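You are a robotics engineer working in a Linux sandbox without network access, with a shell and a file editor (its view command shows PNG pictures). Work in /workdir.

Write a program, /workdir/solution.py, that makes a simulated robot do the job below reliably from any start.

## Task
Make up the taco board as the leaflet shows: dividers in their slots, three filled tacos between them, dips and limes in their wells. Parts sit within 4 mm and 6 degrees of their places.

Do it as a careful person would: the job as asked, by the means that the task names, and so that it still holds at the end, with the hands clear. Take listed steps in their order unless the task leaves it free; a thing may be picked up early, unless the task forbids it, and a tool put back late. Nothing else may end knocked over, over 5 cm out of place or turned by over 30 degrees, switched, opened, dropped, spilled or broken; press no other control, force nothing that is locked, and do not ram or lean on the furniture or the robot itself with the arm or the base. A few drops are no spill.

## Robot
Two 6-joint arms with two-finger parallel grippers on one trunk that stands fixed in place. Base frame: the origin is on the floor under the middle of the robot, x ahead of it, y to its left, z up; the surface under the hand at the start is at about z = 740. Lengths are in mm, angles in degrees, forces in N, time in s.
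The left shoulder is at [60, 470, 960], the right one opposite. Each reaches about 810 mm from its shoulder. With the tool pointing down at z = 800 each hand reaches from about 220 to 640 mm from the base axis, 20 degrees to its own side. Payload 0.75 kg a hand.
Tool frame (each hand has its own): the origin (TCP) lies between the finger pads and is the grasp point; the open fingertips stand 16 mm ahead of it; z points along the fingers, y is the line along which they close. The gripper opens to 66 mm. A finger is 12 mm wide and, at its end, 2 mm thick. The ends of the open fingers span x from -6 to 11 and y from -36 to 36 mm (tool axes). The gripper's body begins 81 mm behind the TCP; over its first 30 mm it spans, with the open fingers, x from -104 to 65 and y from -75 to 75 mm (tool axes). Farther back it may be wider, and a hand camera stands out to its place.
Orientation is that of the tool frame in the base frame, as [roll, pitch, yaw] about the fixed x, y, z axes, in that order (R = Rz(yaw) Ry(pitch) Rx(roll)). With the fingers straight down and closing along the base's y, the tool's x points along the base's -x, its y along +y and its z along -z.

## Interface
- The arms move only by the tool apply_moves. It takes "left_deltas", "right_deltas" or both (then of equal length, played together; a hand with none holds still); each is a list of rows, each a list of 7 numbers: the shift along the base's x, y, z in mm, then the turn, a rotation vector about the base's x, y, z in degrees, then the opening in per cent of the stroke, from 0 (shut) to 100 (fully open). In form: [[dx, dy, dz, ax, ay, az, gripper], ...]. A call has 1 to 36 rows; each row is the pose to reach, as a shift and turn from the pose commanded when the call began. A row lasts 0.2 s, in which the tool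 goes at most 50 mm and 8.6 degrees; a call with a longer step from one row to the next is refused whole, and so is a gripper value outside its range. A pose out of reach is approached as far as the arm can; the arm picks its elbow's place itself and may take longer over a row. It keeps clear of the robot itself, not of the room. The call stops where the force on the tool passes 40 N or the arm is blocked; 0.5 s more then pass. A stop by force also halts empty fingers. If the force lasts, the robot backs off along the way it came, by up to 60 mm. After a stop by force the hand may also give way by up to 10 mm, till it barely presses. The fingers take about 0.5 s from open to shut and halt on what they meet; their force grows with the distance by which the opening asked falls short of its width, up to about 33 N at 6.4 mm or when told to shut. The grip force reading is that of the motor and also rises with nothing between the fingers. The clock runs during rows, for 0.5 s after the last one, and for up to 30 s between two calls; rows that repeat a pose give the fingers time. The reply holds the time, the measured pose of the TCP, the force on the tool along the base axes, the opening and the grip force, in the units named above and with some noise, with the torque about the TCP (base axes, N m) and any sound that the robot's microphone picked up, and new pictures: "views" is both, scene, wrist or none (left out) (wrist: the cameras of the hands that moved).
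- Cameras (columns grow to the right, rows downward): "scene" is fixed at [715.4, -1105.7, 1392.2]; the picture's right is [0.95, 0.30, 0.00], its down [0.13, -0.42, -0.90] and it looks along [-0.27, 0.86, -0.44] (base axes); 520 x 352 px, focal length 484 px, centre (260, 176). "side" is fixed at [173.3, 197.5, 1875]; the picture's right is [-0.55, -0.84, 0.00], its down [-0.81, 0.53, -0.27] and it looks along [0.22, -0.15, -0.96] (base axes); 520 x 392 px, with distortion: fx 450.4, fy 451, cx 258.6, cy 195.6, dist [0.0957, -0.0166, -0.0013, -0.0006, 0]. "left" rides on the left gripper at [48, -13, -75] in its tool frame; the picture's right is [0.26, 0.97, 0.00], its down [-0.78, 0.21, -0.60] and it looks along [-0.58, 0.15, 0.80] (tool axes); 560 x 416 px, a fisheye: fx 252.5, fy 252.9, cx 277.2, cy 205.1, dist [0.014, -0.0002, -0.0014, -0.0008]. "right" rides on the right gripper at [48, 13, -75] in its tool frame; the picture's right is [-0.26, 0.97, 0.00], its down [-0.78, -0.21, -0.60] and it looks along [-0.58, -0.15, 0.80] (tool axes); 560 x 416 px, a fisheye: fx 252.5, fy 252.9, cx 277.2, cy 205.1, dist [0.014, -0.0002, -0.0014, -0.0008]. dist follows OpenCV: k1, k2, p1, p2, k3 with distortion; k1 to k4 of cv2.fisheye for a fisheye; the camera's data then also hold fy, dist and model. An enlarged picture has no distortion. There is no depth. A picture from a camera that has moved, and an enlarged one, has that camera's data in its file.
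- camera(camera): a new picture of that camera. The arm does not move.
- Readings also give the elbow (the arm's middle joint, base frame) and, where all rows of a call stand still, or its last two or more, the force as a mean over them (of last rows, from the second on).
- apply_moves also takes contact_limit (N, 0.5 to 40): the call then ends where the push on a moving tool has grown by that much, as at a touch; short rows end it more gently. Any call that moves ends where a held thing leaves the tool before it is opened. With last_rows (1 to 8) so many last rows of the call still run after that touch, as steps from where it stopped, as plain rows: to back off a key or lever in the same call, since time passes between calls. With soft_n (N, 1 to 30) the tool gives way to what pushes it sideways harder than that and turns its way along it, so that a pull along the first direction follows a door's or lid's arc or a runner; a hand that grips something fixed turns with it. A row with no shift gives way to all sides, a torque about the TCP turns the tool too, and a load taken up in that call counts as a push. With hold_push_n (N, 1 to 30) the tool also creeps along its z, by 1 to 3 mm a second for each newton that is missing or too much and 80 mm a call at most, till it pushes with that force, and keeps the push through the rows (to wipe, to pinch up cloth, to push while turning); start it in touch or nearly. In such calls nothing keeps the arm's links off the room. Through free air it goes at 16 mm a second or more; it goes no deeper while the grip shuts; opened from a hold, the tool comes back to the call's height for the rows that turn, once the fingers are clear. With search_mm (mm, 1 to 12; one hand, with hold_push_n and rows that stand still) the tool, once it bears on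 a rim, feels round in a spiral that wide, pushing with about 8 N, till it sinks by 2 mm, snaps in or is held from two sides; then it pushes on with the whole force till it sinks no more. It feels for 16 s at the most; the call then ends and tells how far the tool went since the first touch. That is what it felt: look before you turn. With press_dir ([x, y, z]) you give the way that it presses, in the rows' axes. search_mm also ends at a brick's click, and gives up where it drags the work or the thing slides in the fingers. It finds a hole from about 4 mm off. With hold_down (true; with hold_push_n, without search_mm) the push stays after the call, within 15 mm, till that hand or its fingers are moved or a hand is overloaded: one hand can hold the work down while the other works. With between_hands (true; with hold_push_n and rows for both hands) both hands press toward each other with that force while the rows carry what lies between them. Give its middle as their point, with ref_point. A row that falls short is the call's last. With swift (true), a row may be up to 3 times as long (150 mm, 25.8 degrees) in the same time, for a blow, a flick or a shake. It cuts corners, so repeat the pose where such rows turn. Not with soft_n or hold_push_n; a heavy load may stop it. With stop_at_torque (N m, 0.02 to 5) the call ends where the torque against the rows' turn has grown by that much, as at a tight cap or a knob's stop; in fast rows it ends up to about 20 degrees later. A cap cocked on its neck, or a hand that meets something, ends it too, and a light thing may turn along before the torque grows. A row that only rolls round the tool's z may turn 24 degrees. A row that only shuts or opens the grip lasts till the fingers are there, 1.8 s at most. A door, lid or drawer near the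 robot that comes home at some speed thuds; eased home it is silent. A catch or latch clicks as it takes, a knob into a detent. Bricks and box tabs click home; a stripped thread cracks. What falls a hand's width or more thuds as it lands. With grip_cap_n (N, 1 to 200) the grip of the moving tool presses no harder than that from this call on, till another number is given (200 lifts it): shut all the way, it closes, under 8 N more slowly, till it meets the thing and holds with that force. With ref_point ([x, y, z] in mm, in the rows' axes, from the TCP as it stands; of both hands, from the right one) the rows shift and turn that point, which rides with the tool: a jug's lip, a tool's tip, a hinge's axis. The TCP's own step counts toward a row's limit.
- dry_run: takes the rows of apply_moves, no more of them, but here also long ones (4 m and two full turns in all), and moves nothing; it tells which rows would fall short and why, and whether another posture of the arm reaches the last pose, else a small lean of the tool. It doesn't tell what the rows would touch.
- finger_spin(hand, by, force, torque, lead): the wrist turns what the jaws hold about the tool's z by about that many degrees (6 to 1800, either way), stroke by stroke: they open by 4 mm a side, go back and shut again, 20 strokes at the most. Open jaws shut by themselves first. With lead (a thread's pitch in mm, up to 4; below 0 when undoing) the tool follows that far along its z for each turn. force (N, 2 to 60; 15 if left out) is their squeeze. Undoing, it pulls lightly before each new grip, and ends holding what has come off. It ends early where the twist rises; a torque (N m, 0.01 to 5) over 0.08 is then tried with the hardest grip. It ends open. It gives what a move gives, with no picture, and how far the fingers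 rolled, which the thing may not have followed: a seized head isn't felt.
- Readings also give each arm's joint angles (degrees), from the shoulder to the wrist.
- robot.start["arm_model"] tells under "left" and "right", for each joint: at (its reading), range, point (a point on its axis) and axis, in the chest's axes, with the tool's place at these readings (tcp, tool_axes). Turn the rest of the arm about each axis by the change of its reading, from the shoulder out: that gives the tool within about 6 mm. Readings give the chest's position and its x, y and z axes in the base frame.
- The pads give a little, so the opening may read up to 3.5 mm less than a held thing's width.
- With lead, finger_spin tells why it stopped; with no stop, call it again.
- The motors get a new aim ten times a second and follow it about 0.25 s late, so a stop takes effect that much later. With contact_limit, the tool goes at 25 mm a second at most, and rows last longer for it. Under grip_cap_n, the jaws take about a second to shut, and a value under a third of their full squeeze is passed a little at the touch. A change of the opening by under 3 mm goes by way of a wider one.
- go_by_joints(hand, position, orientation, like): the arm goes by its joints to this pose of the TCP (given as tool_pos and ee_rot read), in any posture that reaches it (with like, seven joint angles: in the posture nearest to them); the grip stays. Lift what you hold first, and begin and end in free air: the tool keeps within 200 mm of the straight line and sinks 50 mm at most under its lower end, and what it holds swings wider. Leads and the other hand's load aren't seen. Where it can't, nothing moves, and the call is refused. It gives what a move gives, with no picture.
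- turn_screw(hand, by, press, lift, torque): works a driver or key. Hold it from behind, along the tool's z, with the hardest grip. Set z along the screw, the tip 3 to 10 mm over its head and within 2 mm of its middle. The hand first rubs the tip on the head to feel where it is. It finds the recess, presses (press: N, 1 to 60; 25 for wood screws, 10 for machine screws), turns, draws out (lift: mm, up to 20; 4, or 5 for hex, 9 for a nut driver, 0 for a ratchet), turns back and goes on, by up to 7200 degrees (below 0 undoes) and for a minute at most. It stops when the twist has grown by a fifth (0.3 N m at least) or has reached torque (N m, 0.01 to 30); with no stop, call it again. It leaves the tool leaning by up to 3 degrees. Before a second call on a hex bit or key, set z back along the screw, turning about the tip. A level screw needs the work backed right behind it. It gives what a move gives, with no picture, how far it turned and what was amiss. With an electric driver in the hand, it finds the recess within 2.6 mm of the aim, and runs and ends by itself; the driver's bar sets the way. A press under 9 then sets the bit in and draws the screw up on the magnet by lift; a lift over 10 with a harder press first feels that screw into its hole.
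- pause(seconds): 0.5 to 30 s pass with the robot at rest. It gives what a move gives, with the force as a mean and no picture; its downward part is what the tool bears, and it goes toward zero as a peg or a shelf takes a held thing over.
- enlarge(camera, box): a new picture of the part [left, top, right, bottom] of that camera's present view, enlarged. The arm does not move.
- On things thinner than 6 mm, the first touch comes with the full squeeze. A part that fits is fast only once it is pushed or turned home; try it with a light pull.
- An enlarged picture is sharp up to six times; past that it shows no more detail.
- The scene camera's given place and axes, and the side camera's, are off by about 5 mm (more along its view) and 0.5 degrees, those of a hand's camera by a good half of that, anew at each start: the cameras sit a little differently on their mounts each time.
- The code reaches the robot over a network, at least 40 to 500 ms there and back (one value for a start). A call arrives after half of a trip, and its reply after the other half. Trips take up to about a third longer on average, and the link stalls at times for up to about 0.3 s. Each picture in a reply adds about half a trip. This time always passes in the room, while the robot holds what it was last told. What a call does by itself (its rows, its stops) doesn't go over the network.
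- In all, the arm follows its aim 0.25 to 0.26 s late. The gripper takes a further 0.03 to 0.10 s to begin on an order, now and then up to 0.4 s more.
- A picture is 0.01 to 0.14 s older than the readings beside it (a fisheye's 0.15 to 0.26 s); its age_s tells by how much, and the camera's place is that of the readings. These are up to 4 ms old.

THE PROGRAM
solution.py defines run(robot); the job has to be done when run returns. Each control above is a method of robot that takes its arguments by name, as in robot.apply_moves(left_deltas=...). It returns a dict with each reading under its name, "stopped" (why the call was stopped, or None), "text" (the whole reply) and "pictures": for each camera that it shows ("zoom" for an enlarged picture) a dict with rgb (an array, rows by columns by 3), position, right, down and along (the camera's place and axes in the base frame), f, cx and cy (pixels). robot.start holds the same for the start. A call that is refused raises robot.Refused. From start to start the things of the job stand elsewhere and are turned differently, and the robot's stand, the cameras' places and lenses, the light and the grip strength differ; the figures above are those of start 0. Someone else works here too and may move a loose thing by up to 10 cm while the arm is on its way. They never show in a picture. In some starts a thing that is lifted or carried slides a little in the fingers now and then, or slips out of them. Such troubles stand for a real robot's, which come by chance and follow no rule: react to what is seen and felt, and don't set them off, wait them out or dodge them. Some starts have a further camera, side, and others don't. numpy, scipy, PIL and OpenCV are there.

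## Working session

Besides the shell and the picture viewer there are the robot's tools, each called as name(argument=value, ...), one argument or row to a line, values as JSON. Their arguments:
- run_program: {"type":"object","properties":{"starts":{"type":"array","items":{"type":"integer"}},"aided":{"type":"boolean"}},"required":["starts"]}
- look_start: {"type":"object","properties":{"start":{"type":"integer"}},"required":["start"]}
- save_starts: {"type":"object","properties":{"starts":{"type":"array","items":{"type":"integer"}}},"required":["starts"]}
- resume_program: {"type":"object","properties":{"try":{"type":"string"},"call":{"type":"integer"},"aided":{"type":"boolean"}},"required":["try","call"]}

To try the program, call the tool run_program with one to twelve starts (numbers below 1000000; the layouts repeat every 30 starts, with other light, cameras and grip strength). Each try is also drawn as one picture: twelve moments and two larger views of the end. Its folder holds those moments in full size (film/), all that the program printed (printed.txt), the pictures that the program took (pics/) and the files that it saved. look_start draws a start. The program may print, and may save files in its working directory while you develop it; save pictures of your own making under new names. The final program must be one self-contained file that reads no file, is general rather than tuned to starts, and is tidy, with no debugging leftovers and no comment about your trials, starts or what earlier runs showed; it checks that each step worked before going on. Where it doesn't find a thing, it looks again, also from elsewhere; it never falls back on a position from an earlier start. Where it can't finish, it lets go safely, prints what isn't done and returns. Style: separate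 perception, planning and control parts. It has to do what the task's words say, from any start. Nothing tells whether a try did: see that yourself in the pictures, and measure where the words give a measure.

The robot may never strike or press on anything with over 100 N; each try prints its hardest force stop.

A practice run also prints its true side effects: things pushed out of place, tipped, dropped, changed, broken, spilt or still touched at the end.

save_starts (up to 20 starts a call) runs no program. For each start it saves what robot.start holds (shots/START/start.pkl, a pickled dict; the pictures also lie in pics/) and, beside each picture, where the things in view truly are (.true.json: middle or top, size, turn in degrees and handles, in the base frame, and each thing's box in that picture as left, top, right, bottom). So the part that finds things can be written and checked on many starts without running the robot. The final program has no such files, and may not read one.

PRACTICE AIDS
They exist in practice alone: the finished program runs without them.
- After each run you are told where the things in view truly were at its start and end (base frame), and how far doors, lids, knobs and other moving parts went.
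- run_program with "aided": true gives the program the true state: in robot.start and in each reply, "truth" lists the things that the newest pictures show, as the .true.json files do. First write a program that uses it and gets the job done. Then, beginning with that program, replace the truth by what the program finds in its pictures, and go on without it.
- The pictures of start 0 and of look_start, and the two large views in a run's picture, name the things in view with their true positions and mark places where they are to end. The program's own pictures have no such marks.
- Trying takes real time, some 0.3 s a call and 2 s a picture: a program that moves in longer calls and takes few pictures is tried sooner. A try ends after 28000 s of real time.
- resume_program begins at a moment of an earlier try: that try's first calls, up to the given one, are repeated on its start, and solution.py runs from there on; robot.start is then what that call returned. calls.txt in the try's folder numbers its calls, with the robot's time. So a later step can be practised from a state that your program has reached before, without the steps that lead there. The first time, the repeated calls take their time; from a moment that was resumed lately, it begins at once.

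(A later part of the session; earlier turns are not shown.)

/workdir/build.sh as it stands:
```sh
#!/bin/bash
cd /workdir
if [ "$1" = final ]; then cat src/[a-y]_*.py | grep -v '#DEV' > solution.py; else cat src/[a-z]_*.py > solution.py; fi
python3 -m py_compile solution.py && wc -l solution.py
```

```bash
cd /workdir; cat src/f_control.py src/f_hand.py
```

```text
# =============================================================================
# Control
# =============================================================================

class Setback(Exception):
    """A step did not work, and the job goes on from a new look."""


class Shifted(Setback):
    """Seen from near, things stand otherwise than the move was planned for."""


class BoardAstray(Setback):
    """The board isn't where it was."""


class Drive:
    """Moves one arm along paths of true hand poses, making up for sag and joint friction.

    A joint stands still until its order lies beyond a certain play, so each order leads
    its joint by that play.  A Kalman filter learns from the readings what is left over:
    the offset of the robot's commanded pose, more sag, more play, and the load's weight.
    """

    ROW_SHIFT, ROW_TURN, MOST_ROWS = 48.0, 8.3, 36
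    OFFSET, SAG, PLAY, LOAD = slice(0, 6), slice(6, 12), slice(12, 18), slice(18, 19)
    SOFTNESS = np.degrees([1, 1, 1, 4, 4, 4]) / 140e3
    NOISE = np.array([0.35] * 3 + [0.16] * 3)

    def __init__(self, robot, model):
        self.robot, self.model, self.side = robot, model, model.side
        self.grip = STROKE
        self.sense, self.learnt = np.zeros(6), np.zeros(19)
        self.doubt = np.diag([1.5, 1.5, 2.0, 0.4, 0.4, 0.3] + [0.02, 0.1, 0.1, 0.05, 0.05, 0.02]
                             + [0.03, 0.08, 0.05, 0.04, 0.04, 0.04] + [0.0]) ** 2
        self._read(robot.start)
        self.order = self._order_for(self.joints) + [0, 0.31, 0.07, 0, 0, 0]

    @property
    def pose(self):
        return self.model.hand(self.joints)

    def follow(self, *legs, openings=None, look=False, free=True):
        """Go along the legs, each with its opening; free says that the hand is to end without touching."""
        rows, joints, travel = [], self.joints, np.zeros(6)
        for leg, opening in zip(legs, openings or [self.grip] * len(legs)):
            aims = self.model.joints_for(leg)
            for index, aim in enumerate(aims):
                ahead = aims[index:] - joints
                ahead = ahead[(abs(ahead) > 0.025).argmax(0), range(6)]
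                sense = np.where(abs(ahead) > 0.025, np.sign(ahead), self.sense if index else 0)
                changed, self.sense = sense != self.sense, sense
                if index == 0 and changed.any():
                    rows.append(np.append(self._order_for(joints), opening))
                travel = np.where(changed, 0, travel) + abs(aim - joints)
                joints = aim
                rows.append(np.append(self._order_for(joints), opening))
        self._send(rows + rows[-1:] * (2 if look else 1), look)
        if free and not self.stopped and abs(self.joints - joints).max() < 8.0:
            self._learn((travel > 0.15) & (self.sense != 0))

    def settle(self, pose, play):
        """Correct the hand's pose till it is no farther than that to the side of the given one."""
        for _ in range(3):
            gap = origin(self.pose) - origin(pose)
            if self.stopped or max(norm(gap[:2]), abs(gap[Z]) / 2.5, norm(step_between(pose, self.pose)[3:])) < play:
                return
            self.follow(straight(self.pose, pose))
            note("   settle", gap, origin(self.pose) - origin(pose))  #DEV

    def set_fingers(self, opening, force=None):
        self._send([np.append(self.order, opening)] * 3, **({} if force is None else {"grip_cap_n": force}))

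    def expect_load(self, weight):
        """Make up for this weight from now on; one below zero presses down."""
        self._forget(self.LOAD, 0.5 * max(weight, 0))
        self.learnt[self.LOAD] = weight

    def _tool(self, joints):
        return self.model.forward(joints) @ inv(TOOL_TO_HAND)

    def _jacobian(self, joints):
        """The tool's shift in the base's axes and turn in its own, for a degree of each joint."""
        here, moved = self._tool(joints), self._tool(joints + 0.01 * np.eye(6))
        return np.hstack([origin(moved) - origin(here), step_between(here, moved)[:, 3:]]).T / 0.01

    def _effects(self, jacobian):
        """What each state of the filter adds to the orders."""
        return np.column_stack([-inv(jacobian), np.eye(6), np.diag(self.sense), np.degrees(jacobian[Z]) * self.SOFTNESS])

    def _order_for(self, joints):
        play = [0.14, 0.76 + 0.57 * np.sin(np.radians(joints[1])), 0.35, 0.08, 0.15, 0.13]
        return joints - self.model.sag(joints) + self.sense * play + self._effects(self._jacobian(joints)) @ self.learnt

    def _learn(self, moved):
        effects = self._effects(self._jacobian(self.joints))[moved]
        noise = effects[:, self.OFFSET] * self.NOISE
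        self.doubt[self.SAG, self.SAG] += np.diag([0.004, 0.02, 0.015, 0.01, 0.01, 0.005]) ** 2
        spread = effects @ self.doubt @ effects.T + noise @ noise.T + 0.03 ** 2 * np.eye(len(effects))
        surprise = (self.order - self._order_for(self.joints))[moved]
        gain = self.doubt @ effects.T @ inv(spread) / max(1.0, surprise @ inv(spread) @ surprise / 20)
        self.learnt += gain @ surprise
        self.doubt -= gain @ effects @ self.doubt
        offset = self.learnt[self.OFFSET]
        tool = shift(*offset[:3]) @ nudged(self._tool(self.order), offset * [0, 0, 0, 1, 1, 1])
        self.order, self.learnt[self.OFFSET] = self.model.inverse(tool @ TOOL_TO_HAND), 0

    def _forget(self, states, spread):
        self.doubt[states], self.doubt[:, states] = 0, 0
        self.doubt[states, states] = np.diag(np.atleast_1d(spread)) ** 2

    def _doubt_order(self):
        self._forget(self.OFFSET, [10.0, 10.0, 14.0, 2.0, 2.0, 1.0])

    def _read(self, reply):
        self.joints = self.model.inverse(self.model.read_pose(reply))
        self.opening = reply[self.side + "_opening"]
        self.picture = (reply.get("pictures") or {}).get(self.side)
        self.stopped = bool(reply.get("stopped")) or "out of reach" in reply.get("text", "")
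        self.lost_hold = "left the tool" in reply.get("text", "")
        if self.stopped:
            self.order = self._order_for(self.joints)
            self._doubt_order()

    def _send(self, aims, look=False, **options):
        rows, last = [], self.order
        for *order, opening in aims:
            step = step_between(self._tool(last), self._tool(np.array(order)))
            pieces = int(max(norm(step[:3]) / self.ROW_SHIFT, norm(step[3:]) / self.ROW_TURN)) + 1
            rows += [np.append(row, opening) for row in np.linspace(last, order, pieces + (pieces > 2) + 1)[1:]]
            last = np.array(order)
        for first in range(0, len(rows), self.MOST_ROWS):
            batch = np.array(rows[first:first + self.MOST_ROWS])
            start, poses = self._tool(self.order), self._tool(batch[:, :6])
            turns = Rotation.from_matrix(poses[:, :3, :3] @ start[:3, :3].T).as_rotvec(degrees=True)
            deltas = np.column_stack([origin(poses) - origin(start), turns, np.minimum(batch[:, 6] / STROKE, 1) * 100])
            views = "wrist" if look and first + self.MOST_ROWS >= len(rows) else "none"
            try:
                reply = self.robot.apply_moves(**{self.side + "_deltas": deltas.tolist()}, views=views, **options)
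            except self.robot.Refused as refusal:
                raise Setback(f"a move was refused ({refusal})") from refusal
            self.order, self.grip = batch[-1, :6], batch[-1, 6]
            self._read(reply)
            if self.stopped:
                return


class Hand:
    """The skills of one arm, guided by its camera."""

    HOPS = [(0, 0), (0, 0), (0, 1), (0, -1), (1.3, 0), (-1.3, 0), (2.5, 0.5), (-2.5, -0.5)]
    ROLL_BACK = 3.0  # a filling dropped from leaning fingers lands nearer to the wrist, by this times the lean's sine

    def __init__(self, robot, arm, scene):
        self.arm, self.drive, self.scene = arm, Drive(robot, arm), scene
        self.view = None
        self.load = self.hold = None

    def go(self, *legs, openings=None, look=False, free=True):
        drive = self.drive
        drive.follow(*legs, openings=openings, look=look, free=free)
        if drive.picture:
            self.view = View(self.arm, drive.joints, drive.opening, drive.picture)
        if self.load:
            kind, self.load.pose = self.load.kind, drive.pose @ inv(self.hold)
            if drive.lost_hold or drive.opening < 0.4 * GRIPS[kind].width:
                self.let_go(drive.opening + RELEASE_GAP)
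                raise Setback(f"the {kind.name} slipped out of the fingers")
        if free and (drive.stopped or norm(origin(drive.pose) - origin(legs[-1][-1])) > 25):
            drive.follow(straight(drive.pose, raised(self.arm, drive.pose, 25.0)))
            raise Setback(f"the {self.arm.side} arm was held up on its way")

    def travel(self, pose, look=True):
        self.go(route(self.arm, self.drive.pose, pose, hand_points(STROKE), self.scene.things(), 45.0),
                openings=[STROKE], look=look)
        return self.view

    def check(self, part):
        """See that a loose part stands where it is thought to; if it doesn't, it counts as lost."""
        if not self.scene.locate(part, self.view):
            self.scene.loose.remove(part)
            raise Setback(f"the {part.kind.name} is not where it was expected")

    def approach(self, move):
        """Bring the fingers just above the part, looking twice on the way; returns the pose to go down to."""
        part, drive, planned = move.part, self.drive, move.part.pose

        def room():
            return hand_room(self.arm, (part.pose @ move.grasp)[None], hand_points(move.opening), self.scene.things(part))[0]

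        def sighted():
            self.check(part)
            if abs(step_between(planned, part.pose)).max() > 6 or room() < needed:
                raise Shifted(f"the {part.kind.name} stands otherwise than expected")
            return part.pose @ move.grasp

        needed = min(room() - 2, 1.0)
        self.scene.track_trays(part, self.travel(hover(planned @ move.grasp)))
        rise = shift(z=part.kind.shape.size[Z] - origin(move.grasp)[Z] + 9 + 30 * abs(move.grasp[Z, Y]))
        aim = sighted()
        drive.set_fingers(move.opening, 10.0)
        self.go(straight(drive.pose, rise @ aim), look=move.manner != "drag")
        if move.manner != "drag":
            aim = sighted()
        drive.settle(rise @ aim, 1.5)
        return aim

    def pick(self, move):
        part, drive, grip = move.part, self.drive, GRIPS[move.part.kind]
        aim = self.approach(move)
        self.go(straight(drive.pose, shift(z=-1.5 * (part.kind in FILLINGS)) @ aim), free=False)
        note("  at grasp", origin(drive.pose) - origin(aim), step_between(aim, drive.pose)[3:])  #DEV
        if origin(drive.pose)[Z] < origin(aim)[Z] + 4.5:
            drive.set_fingers(0.0, grip.force)
            short = origin(inv(aim) @ drive.pose)
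            note("  gripped", drive.opening, short)  #DEV
            if grip.width - 7 < drive.opening < (grip.width + 4 if np.allclose(move.grasp, move.hold) else move.opening):
                self.scene.loose.remove(part)
                self.load, self.hold = part, move.hold @ shift(short[X], 0, short[Z])
                drive.expect_load(0.4)
                return
        self.let_go(move.opening)
        self.check(part)
        raise Setback(f"the fingers missed the {part.kind.name}")

    def slide(self, aim, motion, push, play):
        """Press down at the aim and slide; as the soft arm trails, each pull aims a little farther than the last."""
        drive = self.drive
        self.go(straight(drive.pose, aim), free=False)
        note("  touch", origin(drive.pose) - origin(aim), "way", origin(motion @ drive.pose) - origin(drive.pose), heading(motion))  #DEV
        drive.expect_load(-push)
        self.go(straight(drive.pose, at_height(drive.pose, min(origin(drive.pose)[Z], origin(aim)[Z] + 2) - 0.5)), free=False)
        end, lead = motion @ drive.pose, 0.0
        along = unit((origin(end) - origin(drive.pose))[:2])
        for _ in range(6):
            self.go(straight(drive.pose, at_height(shift(*lead * along) @ end, origin(drive.pose)[Z]), 6.0), free=False)
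            short = (origin(end) - origin(drive.pose))[:2] @ along
            note("  dragged", origin(drive.pose) - origin(end), origin(drive.pose)[Z] - origin(aim)[Z])  #DEV
            if drive.stopped or short < play:
                return
            lead += 0.5 * short

    def drag(self, move):
        """Slide a part that is hard to grasp to a better spot."""
        aim = self.approach(move)
        motion = shift(*(origin(move.goal) - origin(move.part.pose))[:2])
        self.slide(aim, motion, 3.5, 6.0)
        move.part.pose = motion @ move.part.pose
        self.let_go(move.opening)

    def nudge(self, move, place):
        """Slide a filling to its place within the shell."""
        part, scene = move.part, self.scene
        aim = self.approach(move)
        scene.track_place(place, self.view)
        scene.track_layers(place, self.view)
        motion = nudge_goal(part, place, scene)[0] @ inv(part.pose)
        self.slide(aim, motion, 2.0, 0.6)
        way = origin(motion @ part.pose) - origin(part.pose)
        for layer in scene.layers(place).values():
            layer.pose = shift(*GOES_ALONG[layer.kind] * way) @ layer.pose
        part.pose = motion @ part.pose
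        self.let_go(move.opening)

    def shove(self, move, place):
        """Lift a shell just off the board, with all that is in it, and set it down at the goal."""
        part, drive, scene = move.part, self.drive, self.scene
        on_board = inv(scene.board.pose) @ move.goal
        contents = [(layer, inv(part.pose) @ layer.pose) for layer in scene.layers(place).values()]
        self.pick(move)
        scene.track_board(self.view, [part])
        goal = scene.board.pose @ on_board
        aim = shift(z=2.0) @ goal @ self.hold
        self.go(straight(drive.pose, aim, 6.0), free=False)
        drive.settle(aim, 0.7)
        self.release(goal, 8.0)
        self.check(part)
        for layer, within in contents:
            layer.pose = part.pose @ within

    def carry(self, goal):
        """Bring the load to a little above the goal, and see how it lies in the fingers."""
        drive, things = self.drive, self.scene.things()
        points = np.vstack([hand_points(drive.opening), apply(inv(self.hold), self.load.kind.shape.points[::3])])
        overs = shift(z=np.arange(12, 90, 3)) @ goal @ self.hold
        over = overs[np.argmax(np.minimum(clearance(overs, points, things), 13))]
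        lifted = shift(z=26) @ drive.pose
        self.go(straight(drive.pose, lifted), route(self.arm, lifted, over, points, things, 38.0), look=True)
        note("  carried", origin(drive.pose) - origin(over), drive.opening)  #DEV

    def check_hold(self):
        seen = self.scene.locate_held(self.load, self.view)
        self.hold = inv(self.load.pose) @ self.view.hand
        return seen

    def take_aim(self, place, spin):
        """From the latest view, the hand's pose at which to let go of the load at its place."""
        scene, kind = self.scene, self.load.kind
        if not self.check_hold():
            raise Setback(f"the {kind.name} has slid in the fingers")
        if not scene.track_place(place, self.view, [self.load]):
            raise BoardAstray("the board is not where it was")
        aim = scene.goal(place) @ spin @ self.hold
        if kind in FILLINGS:
            aim = shift(*-self.ROLL_BACK * aim[:2, Z]) @ aim
        rise = release_rise(kind, aim[None], scene.things())[0]
        if np.isinf(rise) or self.arm.slack(shift(z=rise) @ aim) < -1.5:
            raise Setback(f"the {kind.name} can't be placed as it is held")
        return shift(z=rise if place.sunk else max(rise, 2.0)) @ aim

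    def sink(self, aim):
        """Push the load down into its hole; if it stays up on the rim, rub it round a little."""
        drive, low = self.drive, shift(z=-2.0) @ aim
        self.go(straight(drive.pose, low), free=False)
        note("  down", origin(drive.pose) - origin(aim), step_between(aim, drive.pose)[3:])  #DEV
        if origin(drive.pose)[Z] > origin(aim)[Z] + 2.5:
            loop = circle(2.0, 8) * ([7.0, 3.0] if self.load.kind is DIVIDER else 6.0)
            x, y = self.scene.board.pose[:2, :2] @ np.vstack([loop / 2, loop, [[0, 0]]]).T
            self.go(shift(x, y) @ low, free=False)
            note("  rubbed", origin(drive.pose) - origin(aim), step_between(aim, drive.pose)[3:])  #DEV

    def lower(self, place, spin):
        """Bring the load down to its place; if it stands on its hole's rim, lift it and try again."""
        drive, gap = self.drive, shift(z=WELL_DEPTH + 4.5 if place.sunk else 0.0)
        aim = self.take_aim(place, spin)
        for hop in self.HOPS:
            near = shift(z=2.0 * (place.kind is SHELL)) @ gap @ aim
            high = shift(z=max(origin(drive.pose)[Z] - origin(near)[Z] - 5, 0)) @ near
            self.go(straight(drive.pose, high), straight(high, near), look=True)
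            aim = shift(*self.scene.board.pose[:2, :2] @ hop) @ self.take_aim(place, spin)
            drive.settle(gap @ aim, 0.8)
            note("  above", origin(drive.pose) - origin(gap @ aim), step_between(aim, drive.pose)[3:], "drop", origin(aim @ inv(self.hold))[Z] - origin(self.scene.goal(place))[Z])  #DEV
            if place.sunk:
                self.sink(aim)
            if origin(drive.pose)[Z] < origin(aim)[Z] + (3.0 if place.sunk else 5.0):
                return
        raise Setback(f"the {self.load.kind.name} does not go down into its place")

    def put_in(self, place, spin):
        self.carry(self.scene.goal(place) @ spin)
        self.lower(place, spin)
        self.release(self.scene.goal(place) @ spin, RELEASE_GAP if place.kind in FILLINGS else 8.0)

    def set_down(self, goal):
        """Stand the load on a free spot."""
        self.carry(goal)
        self.check_hold()
        self.go(straight(self.drive.pose, shift(*origin(goal) - origin(self.load.pose)) @ self.drive.pose), free=False)
        self.release(level(self.load.pose, origin(goal)[Z]), 10.0)

    def release(self, pose, gap):
        part, self.load.pose = self.load, pose
        self.scene.loose.append(part)
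        self.let_go(max(self.drive.opening, GRIPS[part.kind].width) + gap)

    def let_go(self, opening):
        """Open the fingers that far, draw them out upward, and look."""
        drive, self.load = self.drive, None
        before = drive.pose  #DEV
        if opening != drive.grip:
            drive.set_fingers(opening)
        note("  opened", drive.opening, origin(drive.pose) - origin(before))  #DEV
        drive.expect_load(0.0)
        up, end = shift(z=26) @ drive.pose, hover(drive.pose)
        self.go(straight(drive.pose, up), straight(up, end, 20.0), end[None], openings=[opening, opening, STROKE], look=True)

    def unload(self, goal):
        """Stand down whatever the fingers still hold, come what may."""
        for _ in range(3):
            if self.load:
                with suppress(Setback):
                    self.set_down(goal)
        if self.load:
            self.release(grounded(self.load.pose, self.scene.things()), 10.0)

    def perform(self, move, place):
        """Carry out a move and see where the part has ended; the fingers are empty afterward in any case."""
        part, scene, source = move.part, self.scene, move.part.pose
        try:
            if move.manner == "drag":
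                self.nudge(move, place) if move.final else self.drag(move)
            elif move.manner == "shove":
                self.shove(move, place)
            else:
                spin = inv(scene.goal(place)) @ move.goal
                self.pick(move)
                self.put_in(place, spin) if move.final else self.set_down(move.goal)
        finally:
            self.unload(source)
        if move.final:
            scene.track_place(place, self.view)
            if place.sunk:
                scene.check_seat(part, self.view)
        self.check(part)
        if move.final:
            scene.track_layers(place, self.view)
```

```bash
cd /workdir; cat src/b_things.py; cat tmp/ed.py tmp/dr.sh tmp/ev.sh tmp/lg.sh
```

```text
# =============================================================================
# Models of the things
# =============================================================================

TABLE = 740.0
TRAY_FLOOR = 4.0
BOARD_TOP = 24.0
WELL_DEPTH = 10.0
TOLERANCE, LAST_PLAY = 4.0, 3.6


def rectangle(length, width):
    return np.array([[-1, -1], [1, -1], [1, 1], [-1, 1]]) * [length / 2, width / 2]


def circle(diameter, sides=32):
    angles = np.arange(sides) * 2 * np.pi / sides
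    return np.column_stack([np.cos(angles), np.sin(angles)]) * diameter / 2


def segment(chord, rise):
    """A slice's outline about the middle of its bounding box, the round side toward -y."""
    radius = (chord ** 2 / 4 + rise ** 2) / (2 * rise)
    angles = np.linspace(-1, 1, 15) * np.arcsin(chord / 2 / radius)
    return np.column_stack([radius * np.sin(angles), radius * (1 - np.cos(angles)) - rise / 2])


def prism(outline, *heights):
    return np.vstack([np.column_stack([outline, np.full(len(outline), z)]) for z in heights])


def hull_planes(corners):
    return np.unique(ConvexHull(corners).equations.round(5), axis=0)


class Shape:
    """A rigid form of convex pieces that stands on z = 0, with samples along its edges.

    Planes bound each piece; covers bound it with all the room beneath it.
    Each sample has a point, a direction and the normals of the two faces that meet
    there.  Holes are outlines in the top face, of which only the rims are sampled.
    """

    def __init__(self, *pieces, holes=(), pitch=2.5, edge_radius=0.0):
        self.edge_radius = edge_radius
        self.corners = np.vstack(pieces)
        self.planes = [hull_planes(corners) for corners in pieces]
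        self.covers = [hull_planes(np.vstack([corners, corners * [1, 1, 0] - [0, 0, 500]])) for corners in pieces]
        self.size = np.ptp(self.corners, axis=0)
        self.radius = norm(self.corners[:, :2], axis=1).max()
        self.footprint = self.corners[ConvexHull(self.corners[:, :2]).vertices, :2]
        edges = [edge + (False,) for corners in pieces for edge in self._creases(corners)]
        for hole in holes:
            rim, up = prism(hole, self.size[Z]), np.eye(3)[Z]
            edges += [(a, b, up, unit(np.cross(up, b - a)), True) for a, b in zip(rim, np.roll(rim, -1, 0))]
        samples = []
        for a, b, first, second, is_rim in edges:
            count = max(1, round(norm(b - a) / pitch))
            samples += [(a + (b - a) * (i + 0.5) / count, unit(b - a), (first, second), is_rim) for i in range(count)]
        self.points, self.directions, self.normals, self.rims = map(np.array, zip(*samples))
        self.sharp = (self.normals[:, 0] * self.normals[:, 1]).sum(1) < 0.6

    @staticmethod
    def _creases(corners):
        hull = ConvexHull(corners)
        for face, neighbours in enumerate(hull.neighbors):
            for opposite, other in enumerate(neighbours):
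                first, second = hull.equations[[face, other], :3]
                if face < other and first @ second < 0.9999:
                    yield (*corners[np.delete(hull.simplices[face], opposite)], first, second)


def shell_shape(length=128.0, foot=36.2, mouth=51.5, height=63.0, wall=2.1):
    """An oval sheet, folded into a flat floor and two leaning sides."""
    half_sheet = height + foot / 2
    fold = np.arcsin(foot / 2 / half_sheet)
    angles = np.linspace(fold, np.pi - fold, 17)
    x, z = length / 2 * np.cos(angles), half_sheet * np.sin(angles) - foot / 2
    y = (foot + (mouth - foot) * z / height) / 2
    side = np.vstack([np.column_stack([x, y - inset, z]) for inset in (0, wall)])
    angles = np.linspace(-fold, fold, 5)
    end = np.column_stack([length / 2 * np.cos(angles), half_sheet * np.sin(angles)])
    return Shape(side, side * [1, -1, 1], prism(np.vstack([end, -end]), 0, wall))


def lime_shape(diameter=47.0, height=30.0, foot=22.0, peel=1.4):
    """A half lime with its cut face up; the pale face counts as a hole turned inside out."""
    angles, face = np.linspace(0, np.arccos(foot / diameter), 5), diameter - 2 * peel
    rings = [prism(circle(diameter * np.cos(a), 24), (height - peel) * (1 - np.sin(a) / np.sin(angles[-1]))) for a in angles]
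    return Shape(np.vstack(rings + [prism(circle(face, 24), height)]), holes=[circle(face)[::-1]])


def tray_shape(length=350.0, width=280.0, height=14.0, rim=7.0):
    ends = [rectangle(rim, width) + [side * (length - rim) / 2, 0] for side in (1, -1)]
    sides = [rectangle(length, rim) + [0, side * (width - rim) / 2] for side in (1, -1)]
    return Shape(*[prism(outline, 0, height) for outline in ends + sides],
                 prism(rectangle(length, width), 0, TRAY_FLOOR), pitch=12.0)


@dataclass(eq=False)
class Kind:
    """A sort of thing: its form, its colours, and the turn after which it looks the same (0: round)."""

    name: str
    shape: Shape
    period: float
    colours: tuple
    face: tuple = ()

    @property
    def flips(self):
        """The half turns that make a difference."""
        return (0, 180) if self.period == 360 else (0,)


CUP = Shape(prism(circle(54.0), 0, 34.0))
SLICE = Shape(prism(segment(59.4, 25.5), 0, 12.2))

DIVIDER = Kind("divider", Shape(prism(rectangle(70.0, 18.0), 0, 44.0), edge_radius=1.2), 180, ("beech",),
               face=("beech", "bright wood"))
SHELL = Kind("shell", shell_shape(), 180, ("maize",))
MEAT = Kind("meat", Shape(prism(rectangle(97.0, 23.2), 0, 18.8), edge_radius=2.4), 180, ("meat",))
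CHEESE = Kind("cheese", Shape(prism(rectangle(84.0, 24.0), 0, 12.0), edge_radius=0.4), 180, ("cheese",))
TOMATO = Kind("tomato slice", SLICE, 360, ("red",))
AVOCADO = Kind("avocado slice", SLICE, 360, ("green",))
LIME = Kind("lime", lime_shape(), 0, ("green",))
CREAM = Kind("cream dip", CUP, 0, ("white",))
SALSA = Kind("salsa dip", CUP, 0, ("white", "red"), face=("red",))
FILLINGS = (MEAT, CHEESE, TOMATO, AVOCADO)

SLOTS = [(33.0, y) for y in (136.0, 68.0, 0.0, -68.0)]
LIME_WELLS = [(-74.0, 102.0), (-74.0, -34.0)]
DIP_WELLS = [(60.0, -120.0), (-58.0, -120.0)]
HOLES = ([rectangle(71.6, 19.6) + at for at in SLOTS] + [circle(43.6) + at for at in LIME_WELLS]
         + [circle(55.6) + at for at in DIP_WELLS])

BOARD = Kind("board", Shape(prism(rectangle(220.0, 320.0), 0, BOARD_TOP), holes=HOLES, pitch=4.0), 360, ("walnut",))
TRAY = Kind("tray", tray_shape(), 180, ("grey",))
TRAY_RIM = replace(TRAY, shape=Shape(prism(rectangle(*TRAY.shape.size[:2]), 12.0, 16.0), pitch=5.0))
SHEET = np.column_stack([rectangle(150.0, 421.0), [3.0, 266.0, 266.0, 3.0]])
LEAFLET = Kind("leaflet", Shape(np.vstack([SHEET, SHEET * [1, 1, 0]]), pitch=20.0), 360, ("white",))
BIN_RIM = prism(rectangle(286.0, 185.0), 71.0)
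BINS = Kind("row of bins", Shape(prism(rectangle(590.0, 190.0) + [150, 0], 0, 74.0),
                                 prism(rectangle(220.0, 150.0), 0, 130.0), pitch=50.0), 360, ("plastic",))
WALL = Kind("wall", Shape(prism(rectangle(2000.0, 400.0) + [0, 200], 0, 1000.0), pitch=500.0), 360, ())
BEAM = Kind("robot's beam", Shape(prism(rectangle(350.0, 1300.0), 0, 92.0), pitch=500.0), 360, ())
ARM_FOOT = Kind("arm's foot", Shape(prism(circle(210.0, 12), 0, 175.0), prism(circle(170.0, 12), 0, 300.0), pitch=500.0),
                0, ())

FLOORS = {TRAY: TRAY_FLOOR, BOARD: BOARD_TOP}


@dataclass(eq=False)
class Place:
    """Where a part belongs, in the board's frame."""

    kind: Kind
    pose: np.ndarray

    @property
    def sunk(self):
        return origin(self.pose)[Z] < BOARD_TOP


def leaflet_steps():
    """The leaflet's steps in their order; the places within a step may be filled in any order."""
    tacos = [(33.0, y) for y in (102.0, 34.0, -34.0)]

    def step(kinds, spots, height):
        return [Place(kind, shift(*spot, BOARD_TOP + height)) for kind, spot in zip(kinds, spots)]

    return [step([DIVIDER] * 4, SLOTS, -WELL_DEPTH),
            step([SHELL] * 3, tacos, 0.0),
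            step([MEAT] * 3, tacos, 2.9),
            step([CHEESE] * 3, tacos, 22.7),
            step([TOMATO, AVOCADO, TOMATO], tacos, 34.7),
            step([LIME, LIME, SALSA, CREAM], LIME_WELLS + DIP_WELLS, -WELL_DEPTH)]
def sub(p,a,b,new):
    p='/workdir/src/'+p; s=open(p).read(); i=s.index(a); j=s.index(b,i+1) if b else len(s); open(p,'w').write(s[:i]+new+s[j:])
def rep(p,a,b):
    p='/workdir/src/'+p; s=open(p).read(); assert s.count(a)==1,(a,s.count(a)); open(p,'w').write(s.replace(a,b))
#!/bin/bash
# compact story of a run from the first drop on
sed -n "/${3:-DROPPED}/,\$p" runs/$1/log.txt | grep -E "\] move|DROPPED|PRINT|\] found ${K:-xx}|RESULT|!!" | sed 's/ [0-9]*s\]//; s/  */ /g; s/\[ /[/g; s/PRINT Looking again: //; s/\([0-9][0-9]\)\.[0-9]*/\1/g; s/ than expected//; s/in sight and in reach/in reach/' | cut -c2-${W:-110} | uniq -f1 | head -${2:-30}
#!/bin/bash
# events of a run: each PRINT/!! with the move it belongs to
for r in "$@"; do for d in runs/$r; do echo "== $d"; awk '/\] move /{m=$0; sub(/ \[[^\[]*\]$/,"",m)} /#[0-9]+ /{k=$0; sub(/^\[[^\]]*\] +/,"",k)} /at grasp|gripped|down|dragged/{k=$0; sub(/^\[[^\]]*\] +/,"",k); g=k} /PRINT|!!|end;/{if(m!=""){print m; m=""}; print "     " $0 " <" ($0 ~ /missed/ ? g : k) ">"}' $d/log.txt | sed -e 's/  */ /g; s/\[ /[/g; s/Looking again: //; s/PRINT //' | cut -c1-${W:-170} | head -${N:-40}; done; done
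#!/bin/bash
awk -F'[][ ]' -v a=$2 -v b=$3 '$2>=a && $2<=b' runs/$1/log.txt | grep -v "${X:-found}" | sed -e 's/  */ /g; s/\[ /[/g; s/^\[\([0-9]*\) [0-9]*s\]/\1/; s/-0\. /0 /g; s/0\. /0 /g' | cut -c1-${W:-130}
```

```bash
cd /workdir; K=meat W=130 tmp/dr.sh 022_start49 70 "move meat"
```

```text
104 move meat right carry 4.02 39 [552 -277 744 ] [431 -8.1 764] [180 0. -8.] [-0.8 0. 5.4]
114 move meat left carry-final 3.1 34 [431 -7.5 764] [476 203 767] [180 0. -8.] [-0.8 0. 5.4]
124 the meat can't be placed as it is held.
124 move meat left carry-final 3.77 39 [431 -7.6 764] [475 204 767] [-0. 0. 16] [-1.7 0. 5.9]
133 DROPPED [474 197 877 ]
135 the meat slipped out of the fingers.
138 found meat [612 262 740 ] 168 0.0 1.28
138 move meat left carry-final 2.62 39 [612 262 740 ] [475 204 767] [180 0. -8.] [-0.8 0. 5.4]
149 the meat can't be placed as it is held.
149 move meat left carry-final 4.07 39 [612 261 740 ] [466 204 767] [180 0. -24] [-18 0. 6.5]
156 DROPPED [629 259 781]
158 the meat can't be placed as it is held.
161 found meat [614 250 740 ] 143 0.0 1.02
161 move meat left carry-final 2.63 39 [614 250 740 ] [466 204 767 ] [180 0. -8.] [-0.8 0. 5.4]
171 the meat can't be placed as it is held.
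171 move meat left carry-final 3.51 39 [614 250 740 ] [466 204 767] [-0. 0. 8.] [-0.8 0. 5.4]
185 the meat can't be placed as it is held.
185 move meat left carry-final 4.11 39 [614 250 740 ] [466 204 767] [180 0. -24] [-18 0. 6.5]
192 DROPPED [487 202 845]
194 the meat slipped out of the fingers.
197 RESULT meat [12 0.4 -0. -0.3]
197 move meat left drag-final 0.04 0.0 [479 204 767] [466 204 767] [-0. 0. 0.] [0. 0. 18]
205 RESULT meat [-1.1 1.4 0.4 0.3]
205 a shell is no longer in its place.
205 move shell left shove-final 0.66 60 [456 204 764] [472 203 764] [-0. 0. -16] [2.8 0. 47]
213 RESULT shell [-3.7 0.7 0. -0.4] [5. 2.1 0.4 -0.3]
213 move shell left shove-final 0.55 60 [472 204 764] [471 203 764] [-0. 0. -8.] [1.4 0. 46]
221 RESULT shell [-4.8 -0.6 0. -0.4] [4.3 0.4 0.4 0. ]
221 move shell left shove-final 1.38 60 [471 203 764] [471 203 764] [-0. 0. -8.] [1.4 0. 46]
229 RESULT shell [-4.7 -0.4 0.2 -0.2] [4.5 0.3 0.4 -0.1]
229 move shell left shove-final 1.18 60 [472 204 764] [472 204 764] [-0. 0. -8.] [1.4 0. 46]
238 RESULT shell [-4.6 -0.1 0.5 -0.5] [4.4 0.3 0.4 -0.2]
238 move shell left shove-final 0.88 60 [472 204 764] [472 204 764] [-0. 0. -8.] [1.4 0. 46]
246 RESULT shell [-4.4 0.1 0.8 0. ] [4.1 0.6 0.4 0.3]
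246 move shell left shove-final 0.74 60 [472 204 765] [472 203 765] [-0. 0. -8.] [1.4 0. 46]
256 RESULT shell [-4.7 0.1 1.1 -0.1] [3.1 -1.1 0.3 -0.6]
256 move shell left shove-final 0.79 60 [471 204 765] [472 204 765] [-0. 0. -8.] [1.4 0. 46]
264 RESULT shell [-3.5 0.6 1.3 -0. ] [4. -0.5 0.3 -0.3]
265 move meat right carry 6.35 34 [570 -109 744 ] [377 127 764] [-0. 0. -24] [-29 0. 6.5]
271 DROPPED [380 96 849]
273 the meat slipped out of the fingers.
277 found meat [362 84 764 ] 59 0.0 1.21
277 move meat left carry-final 2.55 39 [362 84 764 ] [472 136 767] [180 0. 0.] [0. 0. 5.]
290 the meat can't be placed as it is held.
290 move meat left carry-final 2.8 39 [363 84 764 ] [472 136 767] [-0. 0. 0.] [0. 0. 5.]
301 the meat can't be placed as it is held.
301 move meat left carry-final 3.93 39 [363 83 764 ] [472 137 767] [180 0. -16] [-17 0. 5.9]
314 the meat can't be placed as it is held.
314 move meat left carry-final 4.15 39 [364 83 764 ] [472 137 767] [-0. 0. -16] [17 0. 5.9]
321 DROPPED [487 134 850]
323 the meat slipped out of the fingers.
339 found meat [718 -179 740 ] 114 0.0 1.13
339 found meat [428 146 770] 161 18 1.02
339 move meat left carry-final 7.26 34 [428 146 770] [472 137 767] [180 0. -24] [29 -0. 11]
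351 RESULT meat [6. 8.5 0.5 -1.8]
351 move meat left drag-final 21 0.0 [482 143 767] [476 135 767] [180 0. 0.] [0. 6. 18]
359 RESULT meat [0.2 -5.4 0.4 -1.5]
359 move meat left drag-final 20 0.0 [475 130 767] [475 135 767] [180 0. 0.] [0. 0. 18]
367 RESULT meat [-3.1 -3.1 0.5 -1.6]
367 move meat left drag-final 3.63 0.0 [472 132 767] [475 135 767] [180 0. 0.] [0. 0. 18]
375 RESULT meat [0.7 6.8 0.4 -2.1]
375 move meat left drag-final 20 0.0 [477 141 767] [476 135 767] [180 0. 0.] [0. 0. 18]
384 RESULT meat [2.3 -6. 0.5 -1.5]
384 move meat left drag-final 21 0.0 [478 129 767] [476 134 767] [180 0. 0.] [0. -6. 18]
391 RESULT meat [-1.3 -2. 0.4 -1.9]
391 a shell is no longer in its place.
391 move shell left shove-final 1.75 56 [480 133 764] [475 136 764] [180 0. -8.] [-1.4 0. 46]
399 RESULT shell [2.9 1.2 0.3 0. ] [-2.6 -0.2 0.4 -0.4]
399 move shell left shove-final 1.43 60 [475 136 764] [475 136 764] [180 0. -8.] [-1.4 0. 46]
408 RESULT shell [2.7 1.8 0.6 0.4] [-2.4 -0.5 0.4 -0.2]
```

```bash
cd /workdir; tmp/lg.sh 022_start49 114 124; echo; tmp/lg.sh 022_start49 277 302; grep -c "can't be placed" runs/020*/log.txt runs/022*/log.txt
```

```text
114 move meat left carry-final 3.1 34.0 [431.6 -7.5 764.3] [476.7 203.9 767.2] [180 0 -8.] [-0.8 0 5.4]
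115 #66 tray tray [-5.2 -0.9 0 0 0 1.1] 0.39 0.33 0.19
115 #67 locate meat [-2.2 -0.4 0.3 0 0 -0.6] 0.52 0.48 1.0
117 #68 locate meat [0.5 -0.1 0.3 0 0 -0.4] 0.45 0.63 1.0
118 at grasp [-0.4 -0.5 -0.3] [0 -0.1 0 ]
119 gripped 24.3 [-1.7 -0.2 -3.2]
120 carried [0.6 -0.6 0.8] 24.3
120 #69 held meat [0.2 -0.5 -0.4 0 -0.3 0.2] 0.44 0.86 0.7
120 #70 board board [-0.6 -0.3 0.6 -0.1 0 0.1] 0.74 -0.0 0.09
120 #71 locate shell [0.6 0.2 -0.3 0 0 0.2] 0.64 0.83 0.49
121 carried [-0.6 0.3 -0.1] 24.3
121 #72 held meat [-0.2 0.1 -0.2 0 -0.1 -0.2] 0.51 0.72 0.7
123 opened 35.3 [0.6 0.1 -0.7]
124 PRINT Looking again: the meat can't be placed as it is held.
124 move meat left carry-final 3.77 39.0 [431.4 -7.6 764.3] [475.9 204. 767.4] [0 0 16.] [-1.7 0 5.9]

277 fallen meat [362.7 84.7 767.9] 5.66 1.26 flat 1.18
277 fallen meat [724.9 -179.3 736.5] 11.53 1.3 flat 1.18
277 fallen meat [362.7 84.7 767.8] 5.69 1.26 flat 1.16
277 fallen meat [480.1 193.5 777.9] 81.73 1.08 flat 0.98
277 fallen meat [362.7 84.7 767.9] 5.71 1.26 flat 1.16
277 fallen meat [724.9 -179.9 737.1] 11.02 1.3 flat 1.17
277 move meat left carry-final 2.55 39.0 [362.7 84.7 764. ] [472.6 136.1 767.3] [180 0 0.] [0 0 5.]
279 #171 locate meat [-0.1 -2.1 -0.1 0 0 0.1] 0.43 0.93 1.0
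281 #172 locate meat [0 -0.2 0.6 0 0 0.1] 0.39 0.87 1.0
282 at grasp [0.8 -0.4 -0.9] [0 0.1 0 ]
283 gripped 24.5 [-0.3 0.6 -2.6]
285 carried [0.2 -0.5 0.6] 24.5
285 #173 held meat [-0.2 -0.5 1.1 0.1 0.2 -0.4] 0.52 0.93 0.71
285 #174 board board [0.7 -0.5 0.4 0 0 0 ] 0.65 0.07 0.17
285 #175 locate shell [1. -2. -0.4 0 0 -3.5] 0.6 0.61 0.48
287 carried [0.1 -0.3 0.9] 24.5
287 #176 held meat [0.4 -0.2 0.4 0.1 -0.1 0.4] 0.52 0.66 0.73
289 opened 34.3 [0.2 0 -1.3]
290 PRINT Looking again: the meat can't be placed as it is held.
290 move meat left carry-final 2.8 39.0 [363.1 84.3 764. ] [472.7 136.6 767.3] [0 0 0.] [0 0 5.]
292 #177 locate meat [-0.9 1.5 0.1 0 0 -0.4] 0.45 0.92 1.0
294 #178 locate meat [0.2 -0.1 0.5 0 0 -0.1] 0.41 0.91 1.0
295 at grasp [-0.1 -0.6 -2. ] [0.2 -0.1 0.2]
296 gripped 24.4 [0.8 -0.4 -3.2]
297 carried [0.1 0.1 0.1] 24.4
297 #179 held meat [0.1 0.7 0.7 0 -0.3 -0.2] 0.53 0.91 0.72
297 #180 board board [0.4 0.1 0.7 0 0 0 ] 0.64 0.01 0.18
297 #181 locate shell [-0.1 -0.1 -0.1 0 0 0.1] 0.64 0.66 0.44
298 carried [-0.5 -0.7 0.7] 24.4
298 #182 held meat [-0.2 -0.2 0.2 0 0 -0.2] 0.6 0.89 0.68
300 opened 35.5 [0.2 0.6 -0.8]
301 PRINT Looking again: the meat can't be placed as it is held.
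301 move meat left carry-final 3.93 39.0 [363.4 83.9 764. ] [472.7 137.1 767.5] [180 0 -16.] [-17.7 0 5.9]
runs/020_start34/log.txt:0
runs/020_start35/log.txt:0
runs/020_start39/log.txt:0
runs/020_start42/log.txt:0
runs/020_start48/log.txt:1
runs/020_start49/log.txt:0
runs/020_start54/log.txt:0
runs/020_start62/log.txt:0
runs/022_start35/log.txt:1
runs/022_start49/log.txt:8
runs/022_start51/log.txt:1
runs/022_start54/log.txt:1
runs/022_start56/log.txt:1
runs/022_start58/log.txt:1
```

```bash
cd /workdir; K=avoc W=125 tmp/dr.sh 022_start51 42 "move avocado"; ls tmp/*.py | tr '\n' ' '; tail -n 5 runs/022_start51/printed.txt | cut -c1-300; ls runs/022_start51 | tr '\n' ' '
```

```text
368 move avocado slice left carry-final 3.55 39 [325 -137 744 ] [514 119 798] [-0. 0. -36] [1.8 0. 6. ]
381 the board is not where it was.
384 move avocado slice left carry-final 3.52 39 [326 -137 744 ] [513 119 798] [-0. 0. -36] [1.8 0. 6. ]
395 the board is not where it was.
398 move avocado slice left carry-final 3.66 39 [327 -140 744 ] [513 119 798] [-0. 0. -36] [1.8 0. 6. ]
409 the board is not where it was.
412 move avocado slice left carry-final 3.74 39 [327 -141 744 ] [513 119 798] [-0. 0. -36] [1.8 0. 6. ]
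420 DROPPED [331 -140 765]
422 the board is not where it was.
429 found avocado slice [496 -343 736] 103 50 1.22
429 move avocado slice right drag 41 8.0 [496 -343 736] [525 -336 736] [23 50 -3.6] [3.5 -6.5 19]
431 the avocado slice is not where it was expected.
434 found avocado slice [357 -117 744 ] -14 0.0 1.35
434 move avocado slice right drag 0.59 8.0 [357 -117 744 ] [367 -134 744 ] [60 0. 0.] [0. 0. 12]
442 move avocado slice left carry-final 4.47 34 [364 -133 744 ] [513 119 798] [-0. 0. -41] [2. 0. 6.4]
451 !! heard: thud
451 DROPPED [488 -3.4 851]
453 the avocado slice slipped out of the fingers.
456 found avocado slice [382 -134 736] -14 26 1.2
457 move avocado slice right drag 20 8.0 [382 -134 736] [262 -134 736] [90 0. 8.] [-0. -5.9 13 ]
465 move avocado slice left carry 25 35 [274 -132 736] [555 315 744 ] [18 16 -24] [0.8 1.4 7.4]
466 the avocado slice is not where it was expected.
470 found avocado slice [276 -126 739] -16 11 1.32
470 move avocado slice right drag 3.07 8.0 [276 -126 739] [271 -37 739] [30 0. 0.] [0. 0. 12]
479 move avocado slice left carry-final 8.51 30 [276 -47 739] [513 119 798] [-0. 0. 0.] [0. 0. 4.]
484 the fingers missed the avocado slice.
484 move avocado slice left carry-final 9.4 30 [278 -54 739] [513 119 798] [180 0. 0.] [0. 0. 4.]
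491 the fingers missed the avocado slice.
493 move avocado slice right carry 4.64 40 [278 -54 739] [392 12 764 ] [180 8. -24] [-1.2 -0.3 6.3]
500 DROPPED [387 8.1 804]
502 the avocado slice slipped out of the fingers.
505 found avocado slice [277 -52 740 ] -21 0.0 1.23
506 move avocado slice left carry-final 1.19 39 [277 -52 740 ] [513 119 798] [-0. 0. -8.] [0.4 0. 4.4]
515 the fingers missed the avocado slice.
515 move avocado slice left carry-final 1.99 39 [278 -64 740 ] [513 119 798] [180 0. 8.] [0.4 -0. 4.4]
523 the fingers missed the avocado slice.
523 move avocado slice left carry-final 2.85 34 [276 -68 740 ] [513 119 798] [-0. 0. -8.] [0.4 0. 4.4]
530 the fingers missed the avocado slice.
531 move tomato slice right carry 2.29 39 [329 -243 744 ] [404 12 764 ] [-0. 0. -8.] [0.4 0. 4.4]
532 the tomato slice is not where it was expected.
535 move tomato slice right carry 3.47 39 [250 -198 753] [330 -32 740] [180 0. 8.] [0.4 -0. 4.4]
544 the fingers missed the tomato slice.
tmp/bfit.py tmp/boot.py tmp/cam.py tmp/col.py tmp/collect.py tmp/des.py tmp/dev.py tmp/div1.py tmp/div2.py tmp/dr.py tmp/dr2.py tmp/dry1.py tmp/dry2.py tmp/dry3.py tmp/dry4.py tmp/e1.py tmp/e2.py tmp/e20.py tmp/e21.py tmp/e22.py tmp/e23.py tmp/e24.py tmp/e3.py tmp/e4.py tmp/e5.py tmp/e6.py tmp/e7.py tmp/ed.py tmp/exp.py tmp/fal.py tmp/far.py tmp/fin.py tmp/fine.py tmp/fing.py tmp/fing2.py tmp/fr.py tmp/fr2.py tmp/fr3.py tmp/fr4.py tmp/fr5.py tmp/kin.py tmp/lay.py tmp/lib0.py tmp/lime1.py tmp/lime2.py tmp/lime3.py tmp/lime4.py tmp/lime5.py tmp/lime6.py tmp/lime7.py tmp/mock.py tmp/mont.py tmp/nud.py tmp/ov.py tmp/p1.py tmp/p10.py tmp/p11.py tmp/p12.py tmp/p2.py tmp/p3.py tmp/p4.py tmp/p5.py tmp/p6.py tmp/p7.py tmp/p8.py tmp/p9.py tmp/paths.py tmp/plot.py tmp/q0.py tmp/q1.py tmp/q2.py tmp/q3.py tmp/q4.py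 tmp/q5.py tmp/res.py tmp/rf.py tmp/s1.py tmp/s2.py tmp/s3.py tmp/s35.py tmp/s4.py tmp/s5.py tmp/s6.py tmp/s7.py tmp/s8.py tmp/sh1.py tmp/sh2.py tmp/show.py tmp/sk.py tmp/sl.py tmp/slip.py tmp/t1.py tmp/t10.py tmp/t2.py tmp/t3.py tmp/t4.py tmp/t5.py tmp/t6.py tmp/t7.py tmp/t8.py tmp/t9.py tmp/tr.py tmp/tray1.py tmp/x_drag.py tmp/x_dry.py tmp/x_dry2.py     ~~~~~~~~~~^^^^^^^
  File "solution.py", line 2116, in _read
    if reply["time"] > _LIMIT: raise RuntimeError("dev time limit")
                               ^^^^^^^^^^^^^^^^^^^^^^^^^^^^^^^^^^^^
RuntimeError: dev time limit
calls.txt film film.png log.txt pics printed.txt solution.py views.pkl 
```

```bash
cd /workdir; tmp/lg.sh 022_start51 374 378; tmp/lg.sh 022_start51 429 429 | cut -c1-90;  tmp/lg.sh 022_start51 456 466 | cut -c1-100; cat tmp/res.py; cat tmp/fal.py | head -40
```

```text
374 at grasp [1. -1.8 0.2] [-0.3 -0.6 0.1]
375 gripped 21.7 [1.5 -2.1 -1. ]
376 carried [-0.9 -1.1 0.5] 21.7
376 #232 held avocado slice [1.3 0.4 0.6 0 -0.2 0.6] 0.74 0.91 0.65
376 #233 board board [0.1 -0.4 0.5 0 0 0 ] 0.62 0.23 0.04
376 #234 locate shell [-3.7 -0.1 0.1 0 0 -0.1] 0.58 0.51 0.43
377 #235 held avocado slice [-0.6 0.1 0.3 0 -0.1 0.4] 0.65 0.91 0.64
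377 #236 board board [0.1 -0.3 0.5 0 0 0 ] 0.0 0.0 0.0
378 carried [0.4 -0.3 -0.5] 21.7
378 #237 held avocado slice [0.6 -0.2 -0.3 0 0.2 -0.5] 0.73 0.84 0.65
429 fallen avocado slice [358.9 -119.5 744.6] 2.33 1.15 flat 1.12
429 fallen avocado slice [361.8 -119.1 749.7] 77.12 0.79 flat 0.49
429 fallen avocado slice [399.7 -427.5 749. ] 12.75 0.92 flat 0.0
429 fallen avocado slice [416. -424.8 756.9] 17.66 1.23 flat 0.68
429 fallen avocado slice [415. -433.1 747.5] 28.48 1.07 flat 0.5
429 fallen avocado slice [496. -343.2 736.5] 50.19 1.32 flat 0.86
429 fallen avocado slice [479.8 -333.6 761.1] 68.24 1.03 flat 0.52
429 fallen avocado slice [410.7 -427.7 752.5] 22.14 0.99 flat 0.7
429 fallen avocado slice [407.6 -444.3 752.6] 51.99 1.19 flat 0.61
429 fallen avocado slice [407.2 -442.4 747.9] 22.67 1.31 flat 0.72
429 fallen avocado slice [411.3 -445. 743.6] 51.38 0.91 flat 0.71
429 fallen avocado slice [477.1 -331.5 764.7] 67.29 1.01 flat 0.5
429 fallen avocado slice [477.3 -331.7 762.9] 53.73 1.15 flat 0.59
429 move avocado slice right drag 41.85 8.0 [496. -343.2 736.5] [525.1 -336. 736.5] [23. 5
456 fallen avocado slice [382.6 -134.5 736.3] 26.79 1.3 flat 1.04
456 fallen avocado slice [385.2 -135.8 740.2] 66.09 1.24 flat 0.7
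456 fallen avocado slice [408. -460.1 741.4] 18.69 1.22 flat 0.0
456 fallen avocado slice [411.7 -470.9 727.4] 47.83 0.41 flat 0.0
456 fallen avocado slice [479.8 -346.1 743.9] 0.0 0.0 flat 0.65
457 move avocado slice right drag 20.76 8.0 [382.6 -134.5 736.3] [262.6 -134.5 736.3] [90 0 8.] [0 -
458 #272 tray tray [-9.6 1.2 0.5 0 0 0.6] 0.73 0.77 0.42
458 #273 locate avocado slice [-1.6 3.3 1.6 0 0 0.2] 0.56 0.74 0.33
461 touch [-1. -0.1 4.8] way [-119.4 -4. 0 ] 0.0
463 dragged [3.7 0.1 1.3] 3.65
463 opened 7.7 [0 0 0.]
464 #274 locate avocado slice [11.1 4.5 1.8 0 0 2. ] 0.42 0.86 0.7
465 move avocado slice left carry 25.9 35.0 [274.6 -132.7 736.3] [555.6 315.2 744. ] [18. 16. -24.] 
466 #275 tray tray [-16.7 5.7 0.5 0 0 3.6] 0.46 0.65 0.63
466 #276 locate avocado slice [11.1 0 -1.2 0 0 0.8] 0.5 0.76 0.25
466 PRINT Looking again: the avocado slice is not where it was expected.
from dev import *
import base64
st,V,S=load_run(sys.argv[1]); n=max(k for k in st['states'] if k<=int(sys.argv[2])); os.system('./build.sh')
s=open('solution.py').read().replace('_STATE = None','_STATE = %r'%base64.b64encode(pickle.dumps(st['states'][n]))); open('solution.py','w').write(s); print('resume at call',n)
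from dev import *
import dev
def note(*a): print('   ',*[round(float(x),2) if isinstance(x,(float,np.floating)) else x for x in a])
dev.note=note
def test(r,n_state,ks,kind,drop=None):
    st,V,S=load_run(r); n=min(st['states'],key=lambda k:abs(k-n_state)); arms,sc=state_scene(st,n); A={a.side:a for a in arms}
    views=[View(A[V[k]['side']],V[k]['joints'],V[k]['opening'],V[k]['picture']) for k in ks if k in V]
    known=[t for t in sc.things() if not(t.kind is kind and norm(t.middle[:2]-drop)<30)]
    t0=time.time(); detect([kind],views,known,0.7,True); print(r,len(views),round(time.time()-t0))
if __name__=='__main__':
    test('020_start48',246,[245,246],MEAT,[540,-183]); test('020_start35',333,range(321,334),TOMATO,[0,0]); test('020_start62',224,range(224,227),CHEESE,[460,-176])
```

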